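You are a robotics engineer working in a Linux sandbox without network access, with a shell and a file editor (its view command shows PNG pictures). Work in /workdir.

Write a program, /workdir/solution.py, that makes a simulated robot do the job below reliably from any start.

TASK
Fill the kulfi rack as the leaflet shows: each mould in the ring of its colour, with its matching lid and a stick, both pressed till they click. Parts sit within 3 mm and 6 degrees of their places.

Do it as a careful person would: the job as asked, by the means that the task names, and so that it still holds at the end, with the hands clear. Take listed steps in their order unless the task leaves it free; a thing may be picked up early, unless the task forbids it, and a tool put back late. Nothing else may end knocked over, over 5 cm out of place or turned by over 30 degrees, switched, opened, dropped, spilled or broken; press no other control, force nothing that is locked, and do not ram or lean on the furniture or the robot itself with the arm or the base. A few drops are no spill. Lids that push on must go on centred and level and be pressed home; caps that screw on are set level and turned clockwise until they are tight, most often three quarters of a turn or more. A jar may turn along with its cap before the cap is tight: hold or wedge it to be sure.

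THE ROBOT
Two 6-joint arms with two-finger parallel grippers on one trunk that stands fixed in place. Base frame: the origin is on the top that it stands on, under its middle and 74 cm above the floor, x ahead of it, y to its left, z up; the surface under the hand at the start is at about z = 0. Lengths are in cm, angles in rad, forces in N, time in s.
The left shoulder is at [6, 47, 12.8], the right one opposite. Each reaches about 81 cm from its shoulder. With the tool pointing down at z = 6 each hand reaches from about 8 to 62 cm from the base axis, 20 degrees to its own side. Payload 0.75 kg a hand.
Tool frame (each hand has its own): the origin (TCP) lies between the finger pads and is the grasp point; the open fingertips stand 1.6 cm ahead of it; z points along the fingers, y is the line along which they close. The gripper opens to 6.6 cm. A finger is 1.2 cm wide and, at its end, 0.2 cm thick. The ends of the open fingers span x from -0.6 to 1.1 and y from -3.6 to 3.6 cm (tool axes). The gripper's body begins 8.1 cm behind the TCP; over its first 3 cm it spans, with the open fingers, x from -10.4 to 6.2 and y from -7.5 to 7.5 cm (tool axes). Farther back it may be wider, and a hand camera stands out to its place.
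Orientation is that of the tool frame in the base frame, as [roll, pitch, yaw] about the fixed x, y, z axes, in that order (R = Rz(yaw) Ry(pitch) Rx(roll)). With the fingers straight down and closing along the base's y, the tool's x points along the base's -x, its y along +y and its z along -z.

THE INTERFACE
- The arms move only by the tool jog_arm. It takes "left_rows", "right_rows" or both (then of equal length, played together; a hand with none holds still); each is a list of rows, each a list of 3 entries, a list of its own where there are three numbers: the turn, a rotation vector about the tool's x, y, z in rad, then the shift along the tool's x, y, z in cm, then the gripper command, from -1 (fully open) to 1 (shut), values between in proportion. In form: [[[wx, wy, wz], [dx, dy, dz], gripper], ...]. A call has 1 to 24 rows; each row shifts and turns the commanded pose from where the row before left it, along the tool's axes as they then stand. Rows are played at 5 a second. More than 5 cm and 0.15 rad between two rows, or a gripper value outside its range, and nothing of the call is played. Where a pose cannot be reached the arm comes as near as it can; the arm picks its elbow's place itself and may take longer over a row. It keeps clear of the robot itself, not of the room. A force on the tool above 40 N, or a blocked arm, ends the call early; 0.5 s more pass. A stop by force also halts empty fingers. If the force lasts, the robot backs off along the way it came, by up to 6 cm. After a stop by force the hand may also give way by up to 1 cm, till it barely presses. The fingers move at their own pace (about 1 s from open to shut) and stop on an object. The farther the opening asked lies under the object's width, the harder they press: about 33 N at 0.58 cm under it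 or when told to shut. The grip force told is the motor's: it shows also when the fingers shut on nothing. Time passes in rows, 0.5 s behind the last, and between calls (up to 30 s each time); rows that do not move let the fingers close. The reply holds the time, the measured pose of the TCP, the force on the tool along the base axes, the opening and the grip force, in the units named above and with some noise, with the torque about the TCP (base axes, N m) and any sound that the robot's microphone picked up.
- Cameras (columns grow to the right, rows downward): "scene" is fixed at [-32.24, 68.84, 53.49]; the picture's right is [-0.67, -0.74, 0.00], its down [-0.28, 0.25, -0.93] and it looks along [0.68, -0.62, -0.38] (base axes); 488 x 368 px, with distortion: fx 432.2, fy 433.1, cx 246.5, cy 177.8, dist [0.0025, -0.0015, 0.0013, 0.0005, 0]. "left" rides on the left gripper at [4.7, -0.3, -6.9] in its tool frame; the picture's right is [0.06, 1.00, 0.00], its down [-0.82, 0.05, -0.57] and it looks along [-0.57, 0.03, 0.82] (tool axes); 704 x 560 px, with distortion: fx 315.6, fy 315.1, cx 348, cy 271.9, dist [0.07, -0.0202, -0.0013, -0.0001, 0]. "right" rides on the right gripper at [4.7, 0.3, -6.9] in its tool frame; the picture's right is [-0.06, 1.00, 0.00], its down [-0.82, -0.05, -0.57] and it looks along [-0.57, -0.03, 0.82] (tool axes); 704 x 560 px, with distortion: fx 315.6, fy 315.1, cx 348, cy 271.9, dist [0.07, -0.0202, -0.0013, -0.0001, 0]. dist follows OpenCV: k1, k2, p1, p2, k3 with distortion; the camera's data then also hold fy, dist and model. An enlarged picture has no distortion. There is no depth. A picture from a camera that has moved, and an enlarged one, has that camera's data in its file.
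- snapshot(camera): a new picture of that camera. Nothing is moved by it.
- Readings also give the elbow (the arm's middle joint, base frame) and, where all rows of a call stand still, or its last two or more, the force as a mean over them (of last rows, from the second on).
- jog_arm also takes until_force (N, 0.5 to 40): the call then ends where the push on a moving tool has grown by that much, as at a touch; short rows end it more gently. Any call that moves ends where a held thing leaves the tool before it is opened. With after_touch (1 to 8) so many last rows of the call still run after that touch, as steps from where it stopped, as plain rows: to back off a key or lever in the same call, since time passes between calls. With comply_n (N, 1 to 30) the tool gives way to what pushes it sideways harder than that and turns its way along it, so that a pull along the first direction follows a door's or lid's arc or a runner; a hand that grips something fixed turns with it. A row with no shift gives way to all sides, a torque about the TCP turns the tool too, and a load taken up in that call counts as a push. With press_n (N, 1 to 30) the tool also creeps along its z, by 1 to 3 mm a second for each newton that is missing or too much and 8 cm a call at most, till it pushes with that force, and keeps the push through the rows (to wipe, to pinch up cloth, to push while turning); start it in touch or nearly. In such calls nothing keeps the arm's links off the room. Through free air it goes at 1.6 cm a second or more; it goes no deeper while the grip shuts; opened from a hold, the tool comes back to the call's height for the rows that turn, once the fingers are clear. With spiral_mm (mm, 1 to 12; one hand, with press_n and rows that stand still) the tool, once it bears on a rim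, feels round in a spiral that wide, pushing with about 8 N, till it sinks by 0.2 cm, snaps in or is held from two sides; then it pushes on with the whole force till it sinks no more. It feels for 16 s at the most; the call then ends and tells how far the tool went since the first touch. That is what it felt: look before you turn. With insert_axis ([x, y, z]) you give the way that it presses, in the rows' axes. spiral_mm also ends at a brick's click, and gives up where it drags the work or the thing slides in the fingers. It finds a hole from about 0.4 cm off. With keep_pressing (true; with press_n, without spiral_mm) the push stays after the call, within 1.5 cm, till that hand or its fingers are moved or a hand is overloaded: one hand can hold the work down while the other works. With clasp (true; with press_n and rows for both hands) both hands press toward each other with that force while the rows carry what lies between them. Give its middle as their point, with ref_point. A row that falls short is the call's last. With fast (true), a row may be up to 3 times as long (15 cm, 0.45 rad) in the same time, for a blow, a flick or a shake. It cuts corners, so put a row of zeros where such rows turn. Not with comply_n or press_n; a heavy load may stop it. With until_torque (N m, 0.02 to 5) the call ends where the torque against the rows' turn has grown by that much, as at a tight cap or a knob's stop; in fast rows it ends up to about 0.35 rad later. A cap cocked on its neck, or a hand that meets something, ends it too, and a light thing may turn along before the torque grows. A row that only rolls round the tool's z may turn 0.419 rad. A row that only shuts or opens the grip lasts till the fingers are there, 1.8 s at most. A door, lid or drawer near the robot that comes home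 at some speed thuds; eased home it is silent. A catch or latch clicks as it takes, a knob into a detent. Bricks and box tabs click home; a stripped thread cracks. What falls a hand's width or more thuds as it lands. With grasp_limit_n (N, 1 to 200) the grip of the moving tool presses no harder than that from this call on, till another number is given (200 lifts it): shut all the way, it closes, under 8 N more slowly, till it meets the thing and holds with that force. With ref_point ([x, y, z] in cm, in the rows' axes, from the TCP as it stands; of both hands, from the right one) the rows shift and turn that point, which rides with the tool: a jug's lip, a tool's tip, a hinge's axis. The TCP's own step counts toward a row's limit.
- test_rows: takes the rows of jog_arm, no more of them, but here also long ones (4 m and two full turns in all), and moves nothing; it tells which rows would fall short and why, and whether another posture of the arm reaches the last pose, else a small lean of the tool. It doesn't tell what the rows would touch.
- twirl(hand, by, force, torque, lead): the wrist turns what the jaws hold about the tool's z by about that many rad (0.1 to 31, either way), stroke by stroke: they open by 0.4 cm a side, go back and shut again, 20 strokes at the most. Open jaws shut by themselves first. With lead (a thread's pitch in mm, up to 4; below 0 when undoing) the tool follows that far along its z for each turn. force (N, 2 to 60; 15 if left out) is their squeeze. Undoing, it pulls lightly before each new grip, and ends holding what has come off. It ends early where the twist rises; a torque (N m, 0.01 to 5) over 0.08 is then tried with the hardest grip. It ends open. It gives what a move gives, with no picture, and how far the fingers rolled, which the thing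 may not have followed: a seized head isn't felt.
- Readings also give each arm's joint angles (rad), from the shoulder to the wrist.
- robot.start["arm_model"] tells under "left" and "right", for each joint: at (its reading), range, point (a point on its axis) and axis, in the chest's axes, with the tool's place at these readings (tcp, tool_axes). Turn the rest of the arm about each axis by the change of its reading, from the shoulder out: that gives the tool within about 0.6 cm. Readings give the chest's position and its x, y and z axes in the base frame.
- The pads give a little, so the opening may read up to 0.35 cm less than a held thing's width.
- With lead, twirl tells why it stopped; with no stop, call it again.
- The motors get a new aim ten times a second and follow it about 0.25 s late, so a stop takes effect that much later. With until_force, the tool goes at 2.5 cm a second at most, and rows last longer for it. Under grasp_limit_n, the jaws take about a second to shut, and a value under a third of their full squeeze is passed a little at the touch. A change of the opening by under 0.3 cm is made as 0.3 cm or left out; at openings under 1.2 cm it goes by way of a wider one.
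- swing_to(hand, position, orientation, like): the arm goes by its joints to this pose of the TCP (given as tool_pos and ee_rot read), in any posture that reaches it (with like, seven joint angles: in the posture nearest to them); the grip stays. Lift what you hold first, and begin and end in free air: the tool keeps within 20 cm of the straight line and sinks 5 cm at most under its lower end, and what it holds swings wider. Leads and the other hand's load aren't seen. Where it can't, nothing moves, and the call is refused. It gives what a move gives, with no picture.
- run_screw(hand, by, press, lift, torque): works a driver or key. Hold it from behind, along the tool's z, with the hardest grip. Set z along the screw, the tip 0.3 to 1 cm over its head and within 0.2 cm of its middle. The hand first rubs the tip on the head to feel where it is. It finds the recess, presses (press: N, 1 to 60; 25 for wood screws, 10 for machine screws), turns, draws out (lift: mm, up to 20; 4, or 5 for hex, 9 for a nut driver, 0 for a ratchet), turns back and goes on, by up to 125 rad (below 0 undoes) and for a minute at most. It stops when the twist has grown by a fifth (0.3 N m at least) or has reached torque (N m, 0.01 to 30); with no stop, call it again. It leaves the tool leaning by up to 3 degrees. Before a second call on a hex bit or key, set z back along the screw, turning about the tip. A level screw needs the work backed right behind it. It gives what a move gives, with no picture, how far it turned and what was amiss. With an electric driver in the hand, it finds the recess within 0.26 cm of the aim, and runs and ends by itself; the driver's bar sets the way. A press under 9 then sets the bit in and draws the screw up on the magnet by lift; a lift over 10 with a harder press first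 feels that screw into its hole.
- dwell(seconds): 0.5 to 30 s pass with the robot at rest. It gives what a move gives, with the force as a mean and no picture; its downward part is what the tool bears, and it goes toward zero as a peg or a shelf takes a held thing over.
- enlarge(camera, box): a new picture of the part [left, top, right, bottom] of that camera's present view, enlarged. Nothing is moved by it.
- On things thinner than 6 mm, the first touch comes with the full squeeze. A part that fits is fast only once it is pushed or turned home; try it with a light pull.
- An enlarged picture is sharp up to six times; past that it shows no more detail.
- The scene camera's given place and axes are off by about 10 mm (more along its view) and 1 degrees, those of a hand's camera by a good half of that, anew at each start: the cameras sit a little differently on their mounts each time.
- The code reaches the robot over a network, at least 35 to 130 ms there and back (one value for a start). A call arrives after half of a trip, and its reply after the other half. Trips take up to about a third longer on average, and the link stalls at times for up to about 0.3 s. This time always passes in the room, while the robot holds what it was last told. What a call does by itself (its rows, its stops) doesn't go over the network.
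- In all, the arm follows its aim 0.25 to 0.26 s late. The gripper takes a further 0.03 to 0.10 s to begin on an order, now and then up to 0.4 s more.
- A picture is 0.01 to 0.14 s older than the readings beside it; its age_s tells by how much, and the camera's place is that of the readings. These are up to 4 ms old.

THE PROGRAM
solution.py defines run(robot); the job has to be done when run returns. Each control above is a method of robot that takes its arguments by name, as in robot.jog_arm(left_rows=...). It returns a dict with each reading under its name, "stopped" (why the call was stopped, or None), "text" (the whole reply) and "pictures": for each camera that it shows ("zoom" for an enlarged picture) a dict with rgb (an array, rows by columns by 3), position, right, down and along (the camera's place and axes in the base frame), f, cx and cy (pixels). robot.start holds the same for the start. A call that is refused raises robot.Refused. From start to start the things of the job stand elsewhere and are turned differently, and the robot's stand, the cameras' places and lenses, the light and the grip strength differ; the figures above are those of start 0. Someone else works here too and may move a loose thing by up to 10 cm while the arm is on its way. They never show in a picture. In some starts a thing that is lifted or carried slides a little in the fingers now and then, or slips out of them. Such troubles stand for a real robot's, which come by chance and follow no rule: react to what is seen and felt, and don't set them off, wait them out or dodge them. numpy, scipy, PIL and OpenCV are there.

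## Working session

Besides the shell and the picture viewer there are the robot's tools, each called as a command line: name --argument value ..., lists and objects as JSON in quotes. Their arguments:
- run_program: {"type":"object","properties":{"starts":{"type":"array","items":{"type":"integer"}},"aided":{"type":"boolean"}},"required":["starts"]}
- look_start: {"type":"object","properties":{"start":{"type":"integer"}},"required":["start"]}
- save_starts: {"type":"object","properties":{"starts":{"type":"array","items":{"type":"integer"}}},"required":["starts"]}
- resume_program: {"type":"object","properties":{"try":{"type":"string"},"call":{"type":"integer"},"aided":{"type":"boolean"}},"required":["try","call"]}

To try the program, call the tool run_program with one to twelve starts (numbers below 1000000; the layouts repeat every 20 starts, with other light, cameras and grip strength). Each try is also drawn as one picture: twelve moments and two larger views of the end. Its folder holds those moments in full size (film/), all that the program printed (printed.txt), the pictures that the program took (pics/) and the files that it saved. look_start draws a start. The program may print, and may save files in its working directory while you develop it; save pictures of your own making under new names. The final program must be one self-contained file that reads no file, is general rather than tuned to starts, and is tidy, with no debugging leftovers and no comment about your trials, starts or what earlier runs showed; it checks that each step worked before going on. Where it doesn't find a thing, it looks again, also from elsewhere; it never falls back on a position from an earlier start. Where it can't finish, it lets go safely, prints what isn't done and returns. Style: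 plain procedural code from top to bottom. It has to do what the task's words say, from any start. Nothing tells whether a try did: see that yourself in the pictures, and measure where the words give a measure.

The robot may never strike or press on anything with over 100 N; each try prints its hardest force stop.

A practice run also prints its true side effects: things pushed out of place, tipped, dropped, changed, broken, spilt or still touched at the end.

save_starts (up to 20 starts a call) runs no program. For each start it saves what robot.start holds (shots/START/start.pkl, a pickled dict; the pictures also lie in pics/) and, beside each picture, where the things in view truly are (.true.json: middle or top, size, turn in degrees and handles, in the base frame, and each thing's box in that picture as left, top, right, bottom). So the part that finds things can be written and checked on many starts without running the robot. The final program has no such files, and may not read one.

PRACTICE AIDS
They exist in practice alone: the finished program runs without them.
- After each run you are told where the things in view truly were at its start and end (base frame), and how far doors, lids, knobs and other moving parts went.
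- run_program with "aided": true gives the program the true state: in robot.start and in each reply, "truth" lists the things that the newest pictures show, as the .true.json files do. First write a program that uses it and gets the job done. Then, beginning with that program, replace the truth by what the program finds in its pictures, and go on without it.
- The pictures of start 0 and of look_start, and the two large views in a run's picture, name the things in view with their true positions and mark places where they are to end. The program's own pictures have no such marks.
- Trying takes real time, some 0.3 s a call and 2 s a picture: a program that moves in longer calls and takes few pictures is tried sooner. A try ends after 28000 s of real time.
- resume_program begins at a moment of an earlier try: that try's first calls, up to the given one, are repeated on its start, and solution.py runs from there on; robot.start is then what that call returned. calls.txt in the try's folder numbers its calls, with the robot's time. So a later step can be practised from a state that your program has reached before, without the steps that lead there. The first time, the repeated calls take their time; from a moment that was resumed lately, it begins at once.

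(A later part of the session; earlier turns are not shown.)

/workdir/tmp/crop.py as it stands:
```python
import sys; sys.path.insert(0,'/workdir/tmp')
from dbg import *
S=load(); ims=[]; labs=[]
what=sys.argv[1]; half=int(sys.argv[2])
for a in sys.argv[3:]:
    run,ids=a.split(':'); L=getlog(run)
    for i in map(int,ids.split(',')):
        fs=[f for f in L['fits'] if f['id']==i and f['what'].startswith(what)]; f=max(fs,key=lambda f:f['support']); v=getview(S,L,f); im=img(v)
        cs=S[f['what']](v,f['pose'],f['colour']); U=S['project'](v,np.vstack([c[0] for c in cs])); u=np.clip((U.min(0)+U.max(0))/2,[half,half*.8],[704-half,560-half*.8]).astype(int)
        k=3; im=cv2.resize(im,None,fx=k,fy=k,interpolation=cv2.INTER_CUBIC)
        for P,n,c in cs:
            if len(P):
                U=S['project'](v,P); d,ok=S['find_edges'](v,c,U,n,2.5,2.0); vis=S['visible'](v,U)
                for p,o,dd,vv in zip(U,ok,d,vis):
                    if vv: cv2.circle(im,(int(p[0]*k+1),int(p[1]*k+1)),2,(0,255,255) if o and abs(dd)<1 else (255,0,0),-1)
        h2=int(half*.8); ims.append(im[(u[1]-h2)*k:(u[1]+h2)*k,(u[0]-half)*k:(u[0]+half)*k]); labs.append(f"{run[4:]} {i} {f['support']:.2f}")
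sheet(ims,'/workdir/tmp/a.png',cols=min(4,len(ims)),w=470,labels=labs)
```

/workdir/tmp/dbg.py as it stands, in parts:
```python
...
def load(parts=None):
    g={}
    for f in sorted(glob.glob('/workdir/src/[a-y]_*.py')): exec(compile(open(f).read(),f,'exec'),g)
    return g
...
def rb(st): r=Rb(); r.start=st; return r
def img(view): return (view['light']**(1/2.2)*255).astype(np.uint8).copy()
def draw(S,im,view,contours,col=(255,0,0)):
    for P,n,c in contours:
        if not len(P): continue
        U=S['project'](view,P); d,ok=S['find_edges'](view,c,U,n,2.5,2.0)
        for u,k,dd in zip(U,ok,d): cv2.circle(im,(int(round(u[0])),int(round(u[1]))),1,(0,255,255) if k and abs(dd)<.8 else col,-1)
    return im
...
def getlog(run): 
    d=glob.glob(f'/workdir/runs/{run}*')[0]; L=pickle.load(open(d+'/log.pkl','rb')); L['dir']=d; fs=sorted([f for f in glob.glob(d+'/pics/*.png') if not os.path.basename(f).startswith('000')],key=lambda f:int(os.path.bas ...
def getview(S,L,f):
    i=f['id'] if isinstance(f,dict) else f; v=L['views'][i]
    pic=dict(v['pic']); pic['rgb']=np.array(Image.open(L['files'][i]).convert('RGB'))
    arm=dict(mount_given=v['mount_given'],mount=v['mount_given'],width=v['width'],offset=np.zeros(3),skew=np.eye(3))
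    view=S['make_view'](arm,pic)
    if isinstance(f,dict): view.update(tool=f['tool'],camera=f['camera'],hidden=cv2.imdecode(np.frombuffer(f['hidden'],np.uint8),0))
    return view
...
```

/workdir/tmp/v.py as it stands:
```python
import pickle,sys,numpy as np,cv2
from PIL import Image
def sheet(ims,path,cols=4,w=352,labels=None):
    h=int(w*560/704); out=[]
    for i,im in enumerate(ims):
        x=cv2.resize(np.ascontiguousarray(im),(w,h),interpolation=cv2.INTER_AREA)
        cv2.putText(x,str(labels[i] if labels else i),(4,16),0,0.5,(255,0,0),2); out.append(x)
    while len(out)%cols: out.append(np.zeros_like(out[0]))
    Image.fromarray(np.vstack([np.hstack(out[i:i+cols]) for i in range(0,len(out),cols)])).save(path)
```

View /workdir/tmp/a.png

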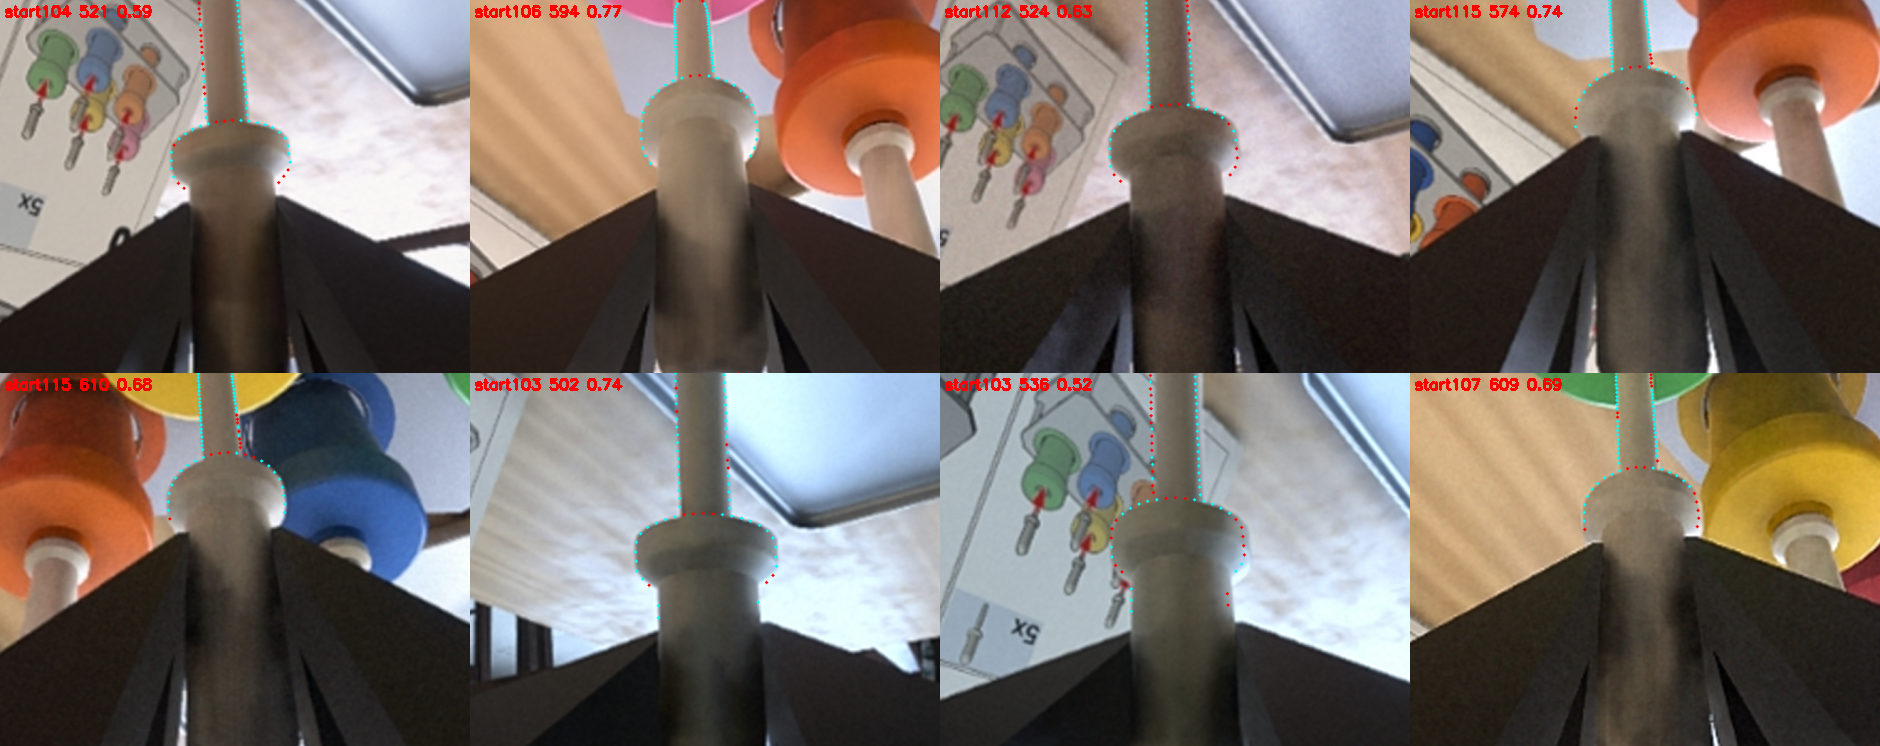

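```bash
cd /workdir; sed -i 's|U=S\[.project.\](v,np.vstack(\[c\[0\] for c in cs\])); u=|U=S["project"](v,np.vstack([c[0] for c in (cs[2:] if what=="whole" else cs)])); u=|' tmp/crop.py; python3 tmp/crop.py whole 80 019_start104:521 019_start106:594 019_start112:524 019_start115:574,610 019_start103:502,536 019_start107:609 2>&1 | tail -3
```

```text
(no output)
```

View /workdir/tmp/a.png

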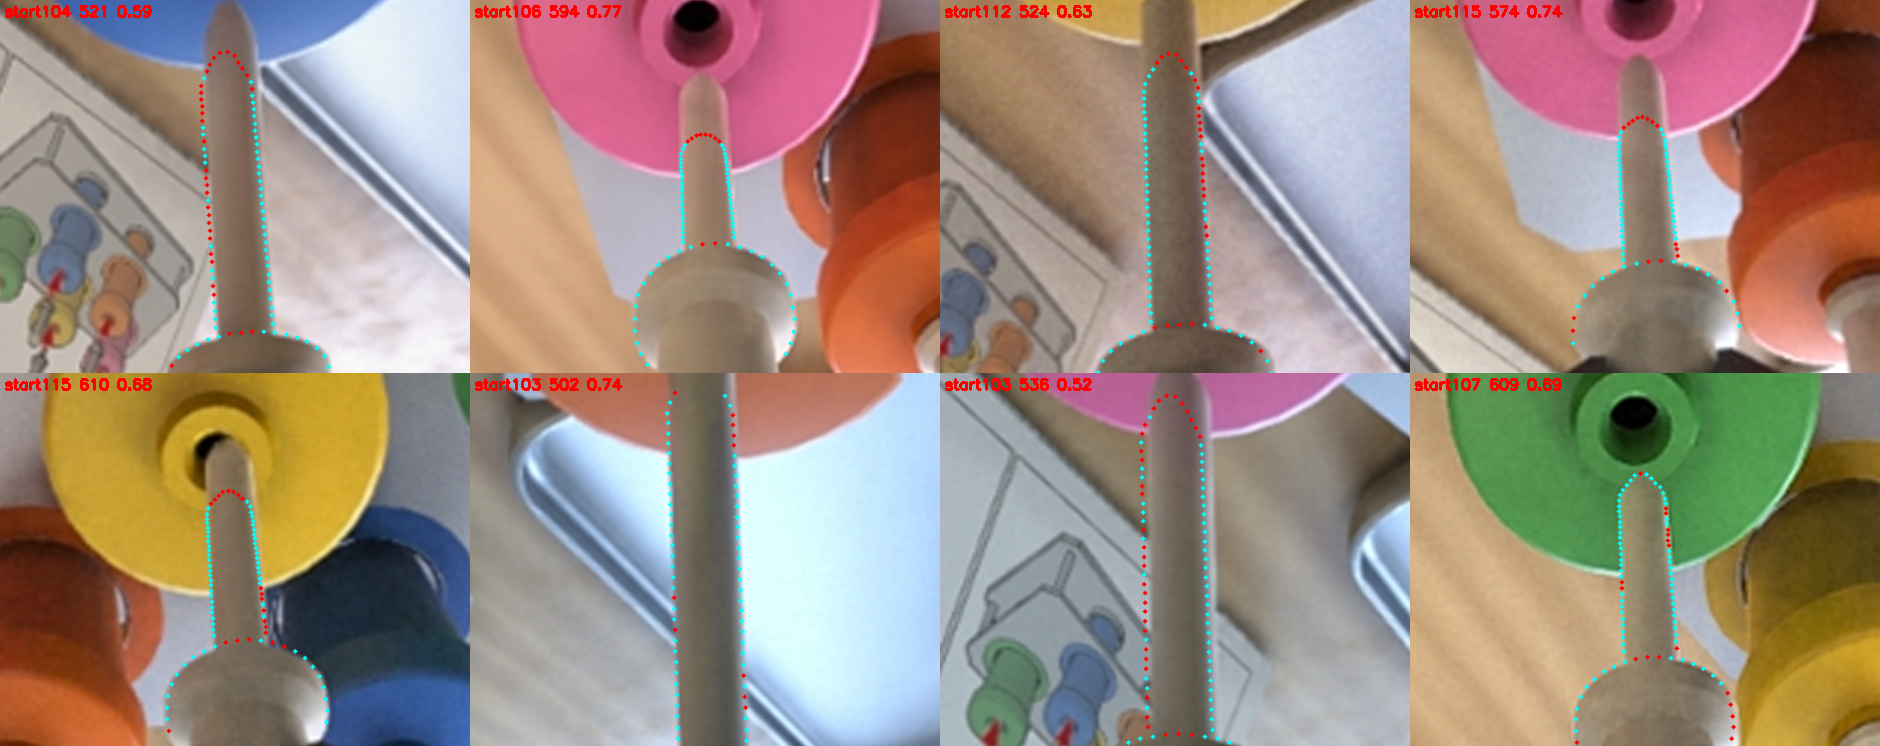

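```bash
cd /workdir; python3 - <<'E' | cut -c1-260 | head -60
import sys; sys.path.insert(0,'/workdir/tmp')
from dbg import *
import collections
K=collections.Counter(); ex={}
for d in sorted(glob.glob('/workdir/runs/01[89]*')):
    run=os.path.basename(d); L=getlog(run); cl=[]
    for n,name,k,r,w in L['calls']:
        for a,b in r.items():
            if a.startswith(('left_','right_','chest')) or a in('t','text','truth') or 'joints allow' in a or not b: continue
            key=(name,a,str(b)[:28] if a in('heard','stopped') else ''); K[key]+=1; ex.setdefault(key,[]).append(f"{run[9:]}:{n}:{[x.split(':')[0] for x in w[2:4]]}" )
            if a=='heard' and 'snap' in str(b) and not any('press_home' in x for x in w): cl.append((n,[x.split(':')[0] for x in w[1:4]]))
    if cl: print(run,cl)
for k,v in K.items(): print(v,k,ex[k][:5] if v<40 else '')
print(L['calls'][5][3].keys())
S=load(); st=pickle.load(open(glob.glob('/workdir/shots/*/start.pkl')[0],'rb')); print(np.array(st['arm_model']['right']['range']).tolist())
E
```

```text
019_start103 [(388, ['step_to', 'put_in', 'do_lids'])]
2 ('jog_arm', 'stopped', 'stopped in row 1 (right hand') ["0:312:['settle', 'take']", "119:264:['put_in', 'do_lids']"]
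1394 ('jog_arm', 'stops so far', '') 
2 ('jog_arm', 'stopped in row 1 (right hand)', '') ["0:312:['settle', 'take']", "119:264:['put_in', 'do_lids']"]
122 ('jog_arm', 'heard', 'snap') 
6 ('jog_arm', 'right hand out of reach, approached as far as the arm can', '') ["1:301:['go_to', 'take']", "102:211:['go_to', 'take']", "103:391:['withdraw', 'put_in']", "106:602:['withdraw', 'put_in']", "110:391:['withdraw', 'put_in']"]
1 ('jog_arm', 'stopped', 'stopped in row 3 (right hand') ["1:532:['put_in', 'do_sticks']"]
1 ('jog_arm', 'stopped in row 3 (right hand)', '') ["1:532:['put_in', 'do_sticks']"]
12 ('jog_arm', 'stopped', 'stopped in row 1 (left hand)') ["1:738:['press_stick', 'do_stick_presses']", "102:454:['press_lid', 'do_lid_presses']", "102:814:['press_stick', 'do_stick_presses']", "102:840:['press_stick', 'do_stick_presses']", "103:686:['press_st
12 ('jog_arm', 'stopped in row 1 (left hand)', '') ["1:738:['press_stick', 'do_stick_presses']", "102:454:['press_lid', 'do_lid_presses']", "102:814:['press_stick', 'do_stick_presses']", "102:840:['press_stick', 'do_stick_presses']", "103:686:['press_stick', '
5 ('jog_arm', 'heard', 'thud') ["102:716:['put_in', 'do_sticks']", "103:510:['put_in', 'do_sticks']", "103:544:['put_in', 'do_sticks']", "104:526:['put_in', 'do_sticks']", "116:580:['put_in', 'do_sticks']"]
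2 ('jog_arm', 'stopped', 'stopped in row 4 (left hand)') ["105:190:['take', 'put_in']", "110:160:['take', 'put_in']"]
2 ('jog_arm', 'stopped in row 4 (left hand)', '') ["105:190:['take', 'put_in']", "110:160:['take', 'put_in']"]
1 ('jog_arm', 'stopped', 'stopped in row 5 (left hand)') ["110:176:['take', 'put_in']"]
1 ('jog_arm', 'stopped in row 5 (left hand)', '') ["110:176:['take', 'put_in']"]
1 ('jog_arm', 'stopped', 'stopped in row 2 (right hand') ["116:649:['put_in', 'do_sticks']"]
1 ('jog_arm', 'stopped in row 2 (right hand)', '') ["116:649:['put_in', 'do_sticks']"]
dict_keys(['stopped', 'text', 'taken', 'truth'])
[[-3.05433, 3.05433], [-1.81514, 1.22173], [0.0, 0.0], [0.03491, 3.10669], [-3.05433, 3.05433], [-1.8326, 2.19911], [-3.05433, 3.05433]]
```

```bash
cd /workdir; python3 - <<'E' | cut -c1-260 | head -60
import sys; sys.path.insert(0,'/workdir/tmp')
from dbg import *
# final height over seat after lowering, and truth after release
for d in sorted(glob.glob('/workdir/runs/01[89]*')):
    run=os.path.basename(d); L=getlog(run); R={n:r for n,_,_,r,_ in L['calls']}; out={}
    for x in L['notes']:
        if x[1]=='lower' and x[2]!='stick': out[(x[2],x[3])]=x
    s=''
    for (kind,c),x in out.items():
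        i=[k for k in L['views'] if k>x[0]][1]; T=R[i]['truth']; T=T['things'] if isinstance(T,dict) else T
        t=[t for t in T if kind in t['name'] and c in t['name']]
        ok=t and abs(t[0]['centre'][2]-(10.55 if kind=='lid' else 5.8))<0.17 and t[0]['tilt']<3
        s+=f" {kind[0]}{x[4]+x[5][2]:.2f}"+('' if ok else f"*({t[0]['centre'][2]},{t[0]['tilt']})" if t else '*?')
    print(run[9:],s)
E
python3 - <<'E' | cut -c1-200
import json,glob,numpy as np
for k in range(20):
    T=[]
    for f in glob.glob(f'/workdir/shots/{k}/**/*.true.json',recursive=True):
        t=json.load(open(f)); T+=t['things'] if isinstance(t,dict) else t
    D={t['name']:t for t in T}
    if k==0: print({n:(t['centre'],t.get('size')) for n,t in D.items() if 'lid' not in n and 'mould' not in n or 'tray' in n})
    r=[t for n,t in D.items() if 'rack' in n][0]
    print(k,r['centre'][:2],r['yaw'],[(n[:8],t['centre'][:2],t['yaw']) for n,t in D.items() if 'tray' in n or 'leaflet' in n])
E
```

```text
0  m0.04 m0.00 m0.11 m0.38 m0.05 l0.07 l-0.02 l-0.16 l-0.07 l0.20
1  m0.03 m-0.11 m-0.05 m0.02 m0.08 l0.11 l0.03 l0.05 l0.09 l-0.06
14  m0.03 m-0.01 m-0.03 m0.18 m-0.05 l0.15 l0.02 l-0.11 l-0.10 l-0.03
9  m0.04 m0.05 m-0.05 m-0.01 m0.04 l0.09 l0.01 l0.01 l0.02 l-0.08
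102  m0.01 m-0.00 m-0.10 m0.06 m0.05 l0.86*(0.8,0) l0.93*(7.9,129) l0.83*(8.0,123) l0.82*(1.0,179) l1.29*(8.0,115)
103  m0.02 m0.10 m0.06 m0.01 m-0.05 l0.17 l-0.01 l-0.01 l0.27 l-0.11
104  m0.03 m0.07 m0.05 m-0.01 m-0.18 l0.09 l0.08 l0.05 l0.11 l-0.16
105  m0.05 m0.06 m0.05 m0.02 m-0.01 l0.06 l0.13 l-0.01 l-0.03 l-0.18
106  m0.01 m0.01 m0.03 m-0.06 m0.04 l0.10 l-0.01 l0.02 l0.03 l-0.06
107  m0.00 m0.03 m-0.04 m0.07 m0.16 l0.12 l0.03 l0.04 l-0.11 l-0.10
110  m-0.02 m-0.01 m-0.08 m-0.02 l0.60*(1.2,180) l0.09 l-0.00 l0.65*(10.9,22) l-0.45*(6.4,0)
112  m0.01 m0.08 m-0.05 m-0.04 m-0.03 l0.10 l0.10 l0.07 l0.01 l0.10
113  m0.05 m0.01 m-0.07 m0.06 m0.12 l0.05 l0.00 l0.07 l0.06 l-0.05
115  m0.07 m0.00 m-0.10 m0.12 m-0.00 l-0.05 l0.06 l-0.03 l-0.02 l-0.03
116  m-0.00 m0.05 m0.01 m-0.05 m0.03
119  m0.01 m0.04 m0.12 m0.09 m0.19 l-0.03*(1.3,11) l0.02 l0.28 l0.11
{'kulfi rack': ([21.6, -0.9, 2.8], [22.6, 13.6, 5.6]), 'kulfi stick': ([40.1, -31.5, 4.9], [1.7, 1.7, 8.8])}
0 [21.6, -0.9] -158.0 []
1 [38.3, 6.9] -17.0 []
2 [33.5, 11.3] -29.0 []
3 [32.5, 12.7] -162.0 []
4 [37.8, 5.7] 84.0 []
5 [36.4, 8.3] 101.0 []
6 [26.5, 11.1] 161.0 []
7 [26.2, 11.7] -82.0 []
8 [41.7, 6.8] -109.0 []
9 [28.3, 8.8] 127.0 []
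10 [29.0, 10.8] 39.0 []
11 [29.4, 9.5] 140.0 []
12 [37.4, 10.8] -42.0 []
13 [28.5, 9.1] -30.0 []
14 [33.8, 8.0] 58.0 []
15 [33.2, 8.1] 150.0 []
16 [30.5, 9.8] 115.0 []
17 [26.8, 10.9] 177.0 [('steel li', [32.9, -12.7], -95.0)]
18 [25.5, 11.1] -170.0 []
19 [21.6, 9.8] 14.0 []
```

```bash
cd /workdir; python3 - <<'E'
import sys; sys.path.insert(0,'/workdir/tmp')
from dbg import *
S=load(); ims=[]; labs=[]
for run,a,b in (('019_start110',226,243),('019_start119',250,262),('019_start103',492,503)):
    L=getlog(run)
    for f in [f for f in L['fits'] if a<=f['id']<=b and f['what']=='filled_contours'][:3]:
        v=getview(S,L,f); im=img(v)
        for P,n,c in S['filled_contours'](v,f['pose'],f['colour']):
            if len(P): k=S['visible'](v,S['project'](v,P)); draw(S,im,v,[(P[k],n[k],c)])
        im[v['hidden']>0]//=2
        ims.append(im); labs.append(f"{run[9:]} {f['id']} {f['support']:.2f}")
sheet(ims,'/workdir/tmp/a.png',cols=3,w=560,labels=labs)
E
```

```text
(no output)
```

View /workdir/tmp/a.png

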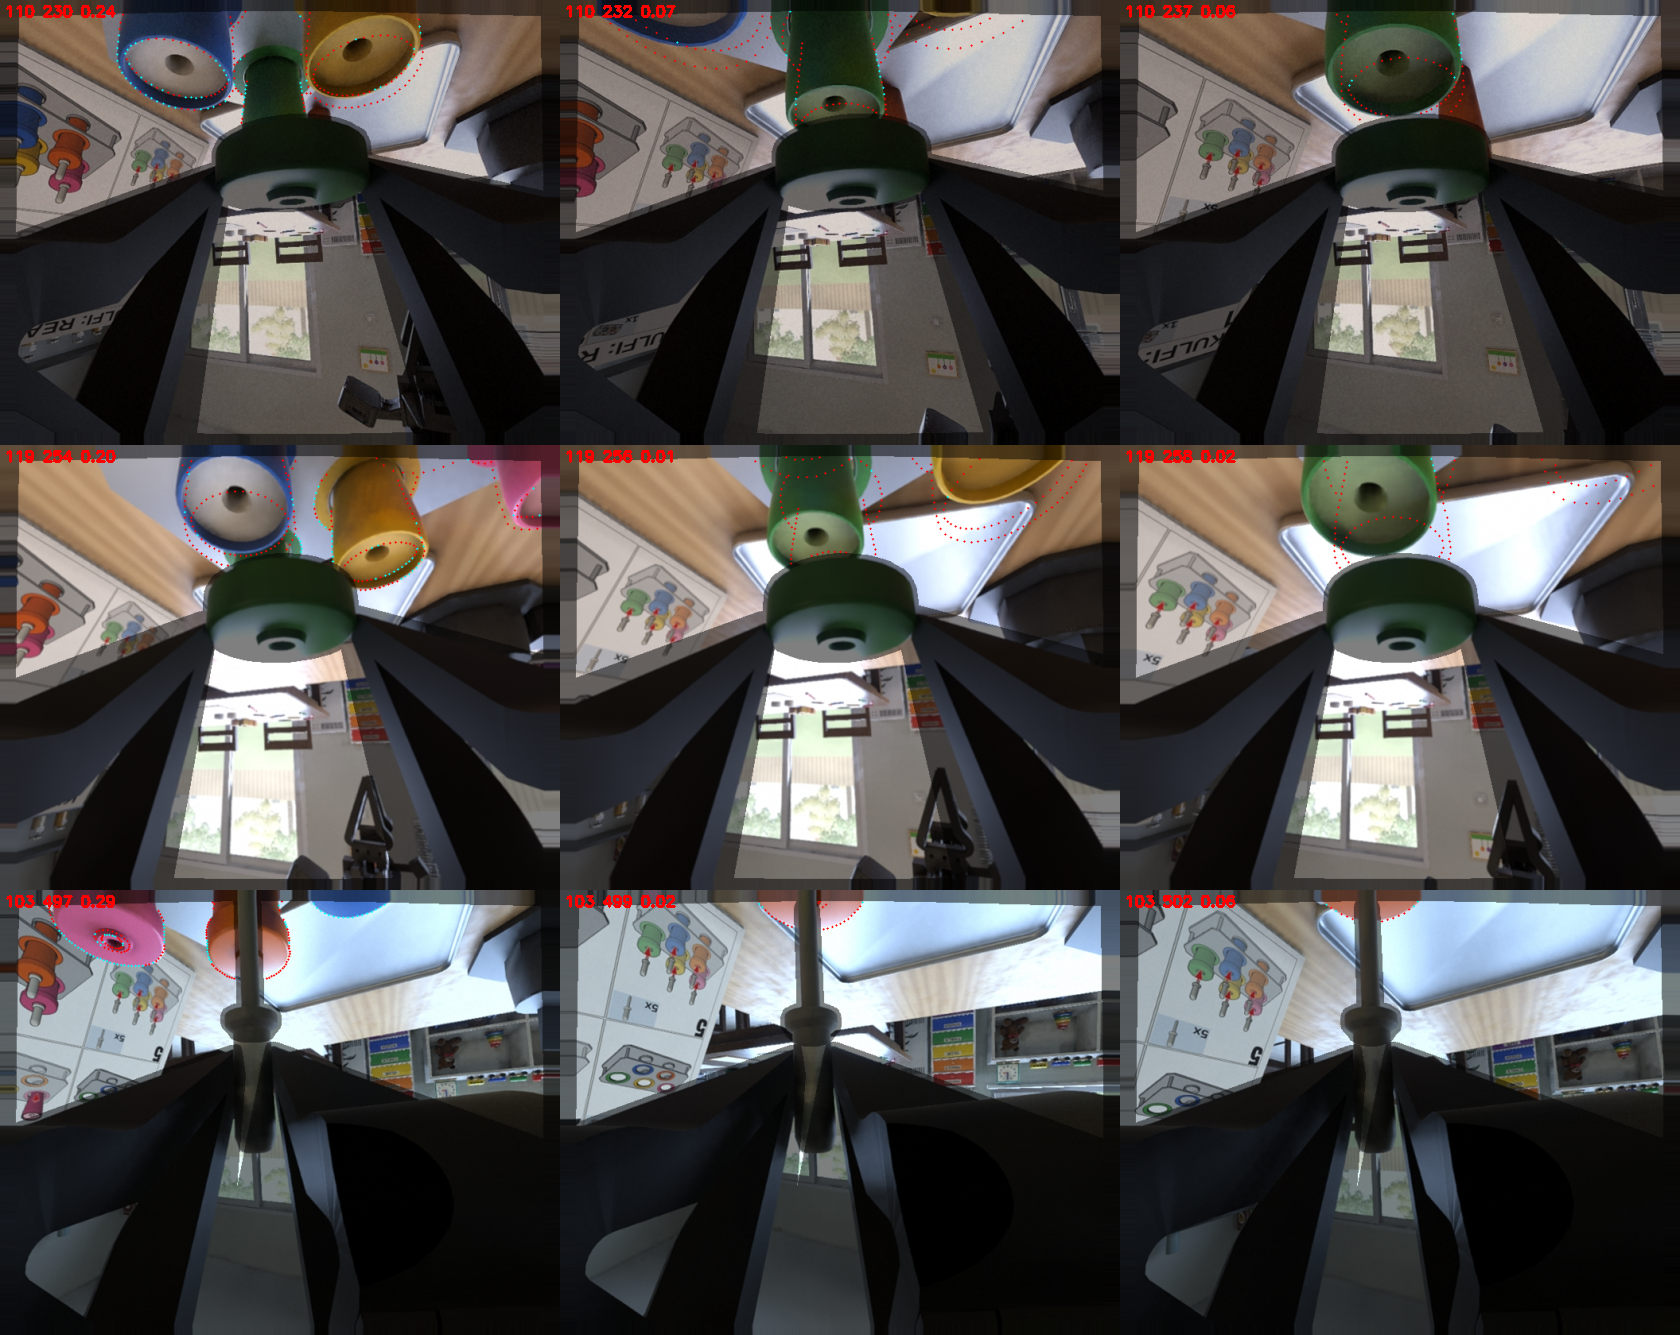

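```bash
cd /workdir; cat tmp/t3.py | head -40; python3 - <<'E' | cut -c1-200
import sys; sys.path.insert(0,'/workdir/tmp')
from dbg import *
S=load()
for k in range(20):
    T=[]
    for f in glob.glob(f'/workdir/shots/{k}/**/*.true.json',recursive=True):
        t=json.load(open(f)); T+=t['things'] if isinstance(t,dict) else t
    D={t['name']:t for t in T}; r=D['kulfi rack']
    if k==17: print([(n,t['centre'],t['size'],t['yaw']) for n,t in D.items() if 'tray' in n or 'steel' in n], list(D))
    st=pickle.load(open(f'/workdir/shots/{k}/start.pkl','rb')); arms=[S['make_arm'](rb(st),s) for s in('left','right')]
    sc={'rack':(np.array([*r['centre'][:2],5.6]),S['turn'](S['UP']*np.radians(r['yaw'])))}
    out=[]
    for c in S['RINGS']:
        p=S['ring_place'](sc,c); out.append((S['bearing'](arms[1],p)[1],[np.degrees(S['least_lean'](a,S['grasp_pose'](kind,np.array([*p[:2],S['PARTS'][kind]['carry']]),S['attitude'](S['bearing'](a,p)[0],.5))[0])) for a,kind in ((arms[1],'lid'),(arms[1],'stick'),(arms[0],'stick'),(arms[0],'mould'))]))
    print(k,' | '.join(f"{d:.0f} "+','.join(f'{x:.0f}' for x in l) for d,l in sorted(out,reverse=True)))
E
```

```text
import sys; sys.path.insert(0,'tmp')
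from dbg import *
S=load(); globals().update(S)
def truth(n):
    T={}
    for c in ('scene','left','right'):
        for t in json.load(open(f'shots/{n}/pics/000_{c}.true.json'))['things']: T[t['name']+str(t['centre'])]=t
    sc={'mould':{},'lid':{},'stick':{}}
    for t in T.values():
        nm=t['name']; c=t['centre']
        if nm=='kulfi rack': sc['rack']=(np.array([c[0],c[1],5.6]),turn(UP*np.radians(t['yaw'])))
        elif nm.endswith('kulfi mould'): sc['mould'][nm.split()[0]]=np.array([c[0],c[1],10.1])
        elif nm.endswith('lid'): sc['lid'][nm.split()[0]]=np.array([c[0],c[1],0.4])
        elif 'stick' in nm: sc['stick'][len(sc['stick'])]=np.array([c[0],c[1],4.8])
    sc['block']=list(sc['stick'].values())
    return sc
if __name__=='__main__':
  for n in range(20):
    st=pickle.load(open(f'shots/{n}/start.pkl','rb')); sc=truth(n)
    if 'rack' not in sc: print(n,'no rack'); continue
    L,R=make_arm(rb(st),'left'),make_arm(rb(st),'right'); out=[]; t0=time.time()
    if n==0: print(L['points'],L['zero'],L['range'],R['zero'])
    def do(arm,kind,key,col,z):
        place=sc[kind][key]; tg=ring_place(sc,col,z); p=plan_grasp(arm,sc,kind,place,tg)
        if p is None: out.append(f'{kind[0]}{col[0]}:NONE')
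        else:
            rot,lean=p; hd=np.degrees(np.arctan2(-rot[0,1],rot[1,1])); room=clearance(grasp_pose(kind,place,rot),PARTS[kind]['open'],obstacles(sc,place))
            high=grasp_pose(kind,np.array([*place[:2],PARTS[kind]['carry']]),rot); rt=route_to(arm,high)
            cr=carry_route(arm,kind,tg,lean)
            q,m=follow(arm,arm['joints'],rt+cr+[cr[0]]); 
            if m>0: arm['joints']=q; arm['read']=cr[0]
            sc[kind][key]=tg
            r2=clearance(grasp_pose(kind,tg,cr[1][1]),PARTS[kind]['width']+.8,obstacles(sc,tg))
            out.append(f'{kind[0]}{col[0]}:{np.degrees(lean):.0f}/{hd:.0f}/{room:.1f}/{r2:.1f}'+('*' if len(rt)>1 else '')+('!' if m<0 else ''))
        sc[kind][key]=tg
    far=lambda arm,cs: sorted(cs,key=lambda c:-bearing(arm,ring_place(sc,c))[1])
    for g in MOULD_STEPS:
        for c in far(L,g):
            if c in sc['mould']: do(L,'mould',c,c,10.0)
    out.append('\n  ')
0 54 0,6,0,0 | 52 0,2,6,10 | 49 0,0,0,0 | 46 0,0,6,10 | 41 0,0,8,14
1 68 38,42,12,18 | 66 32,36,0,0 | 65 28,34,0,0 | 61 18,24,14,18 | 59 14,18,0,2
2 69 38,44,0,0 | 68 36,42,0,0 | 68 36,42,0,4 | 62 20,26,0,0 | 61 20,24,0,2
3 70 44,48,0,0 | 68 38,42,0,0 | 65 30,36,0,0 | 63 24,28,0,0 | 58 12,16,0,0
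4 67 36,40,0,0 | 66 32,38,2,6 | 60 18,22,0,2 | 60 16,22,14,20 | 53 0,6,12,16
5 68 38,42,0,0 | 67 36,40,0,0 | 63 22,28,8,12 | 61 20,24,0,0 | 55 4,10,10,14
6 65 30,34,0,0 | 65 30,34,0,0 | 59 14,20,0,0 | 59 14,18,0,0 | 58 12,18,0,0
7 70 44,48,0,0 | 64 28,32,0,0 | 64 26,30,0,0 | 57 10,16,0,0 | 57 10,14,0,0
8 73 50,56,6,10 | 68 36,40,0,0 | 65 30,36,14,18 | 60 16,22,4,10 | 58 12,18,24,28
9 65 30,34,0,0 | 62 22,26,0,0 | 61 20,24,0,0 | 57 10,16,0,0 | 54 0,6,2,8
10 70 44,48,0,0 | 64 26,32,0,0 | 64 26,32,0,0 | 58 10,16,0,0 | 57 10,16,0,0
11 65 30,36,0,0 | 63 26,30,0,0 | 61 18,24,0,0 | 58 12,18,0,0 | 56 6,12,2,8
12 71 46,50,0,0 | 69 40,44,0,0 | 68 36,42,10,14 | 64 26,30,0,0 | 62 22,26,2,8
13 65 30,34,0,0 | 64 26,30,0,0 | 63 24,30,0,0 | 58 12,16,0,0 | 57 8,14,0,0
14 70 42,46,0,0 | 65 30,34,0,0 | 62 22,26,0,0 | 58 10,16,2,8 | 55 2,8,0,0
15 65 30,34,0,0 | 65 28,34,0,0 | 59 14,20,0,0 | 58 12,18,0,0 | 58 12,18,12,16
16 67 34,38,0,0 | 65 30,34,0,0 | 62 22,26,0,0 | 59 16,20,0,0 | 54 2,8,2,6
[('steel lid tray', [32.9, -12.7, 2.5], [22.0, 28.0, 5.0], -95.0)] ['kulfi rack', 'pink kulfi mould', 'yellow kulfi mould', 'green kulfi mould', 'orange kulfi mould', 'blue kulfi mould', 'pink mould l
17 66 32,36,0,0 | 64 26,32,0,0 | 61 20,24,0,0 | 58 12,18,0,0 | 57 8,14,0,0
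18 66 32,36,0,0 | 63 24,28,0,0 | 63 24,28,0,0 | 58 12,18,0,0 | 55 4,10,0,0
19 66 32,36,0,0 | 62 22,26,0,0 | 59 14,18,0,0 | 58 12,18,0,0 | 54 2,8,0,0
```

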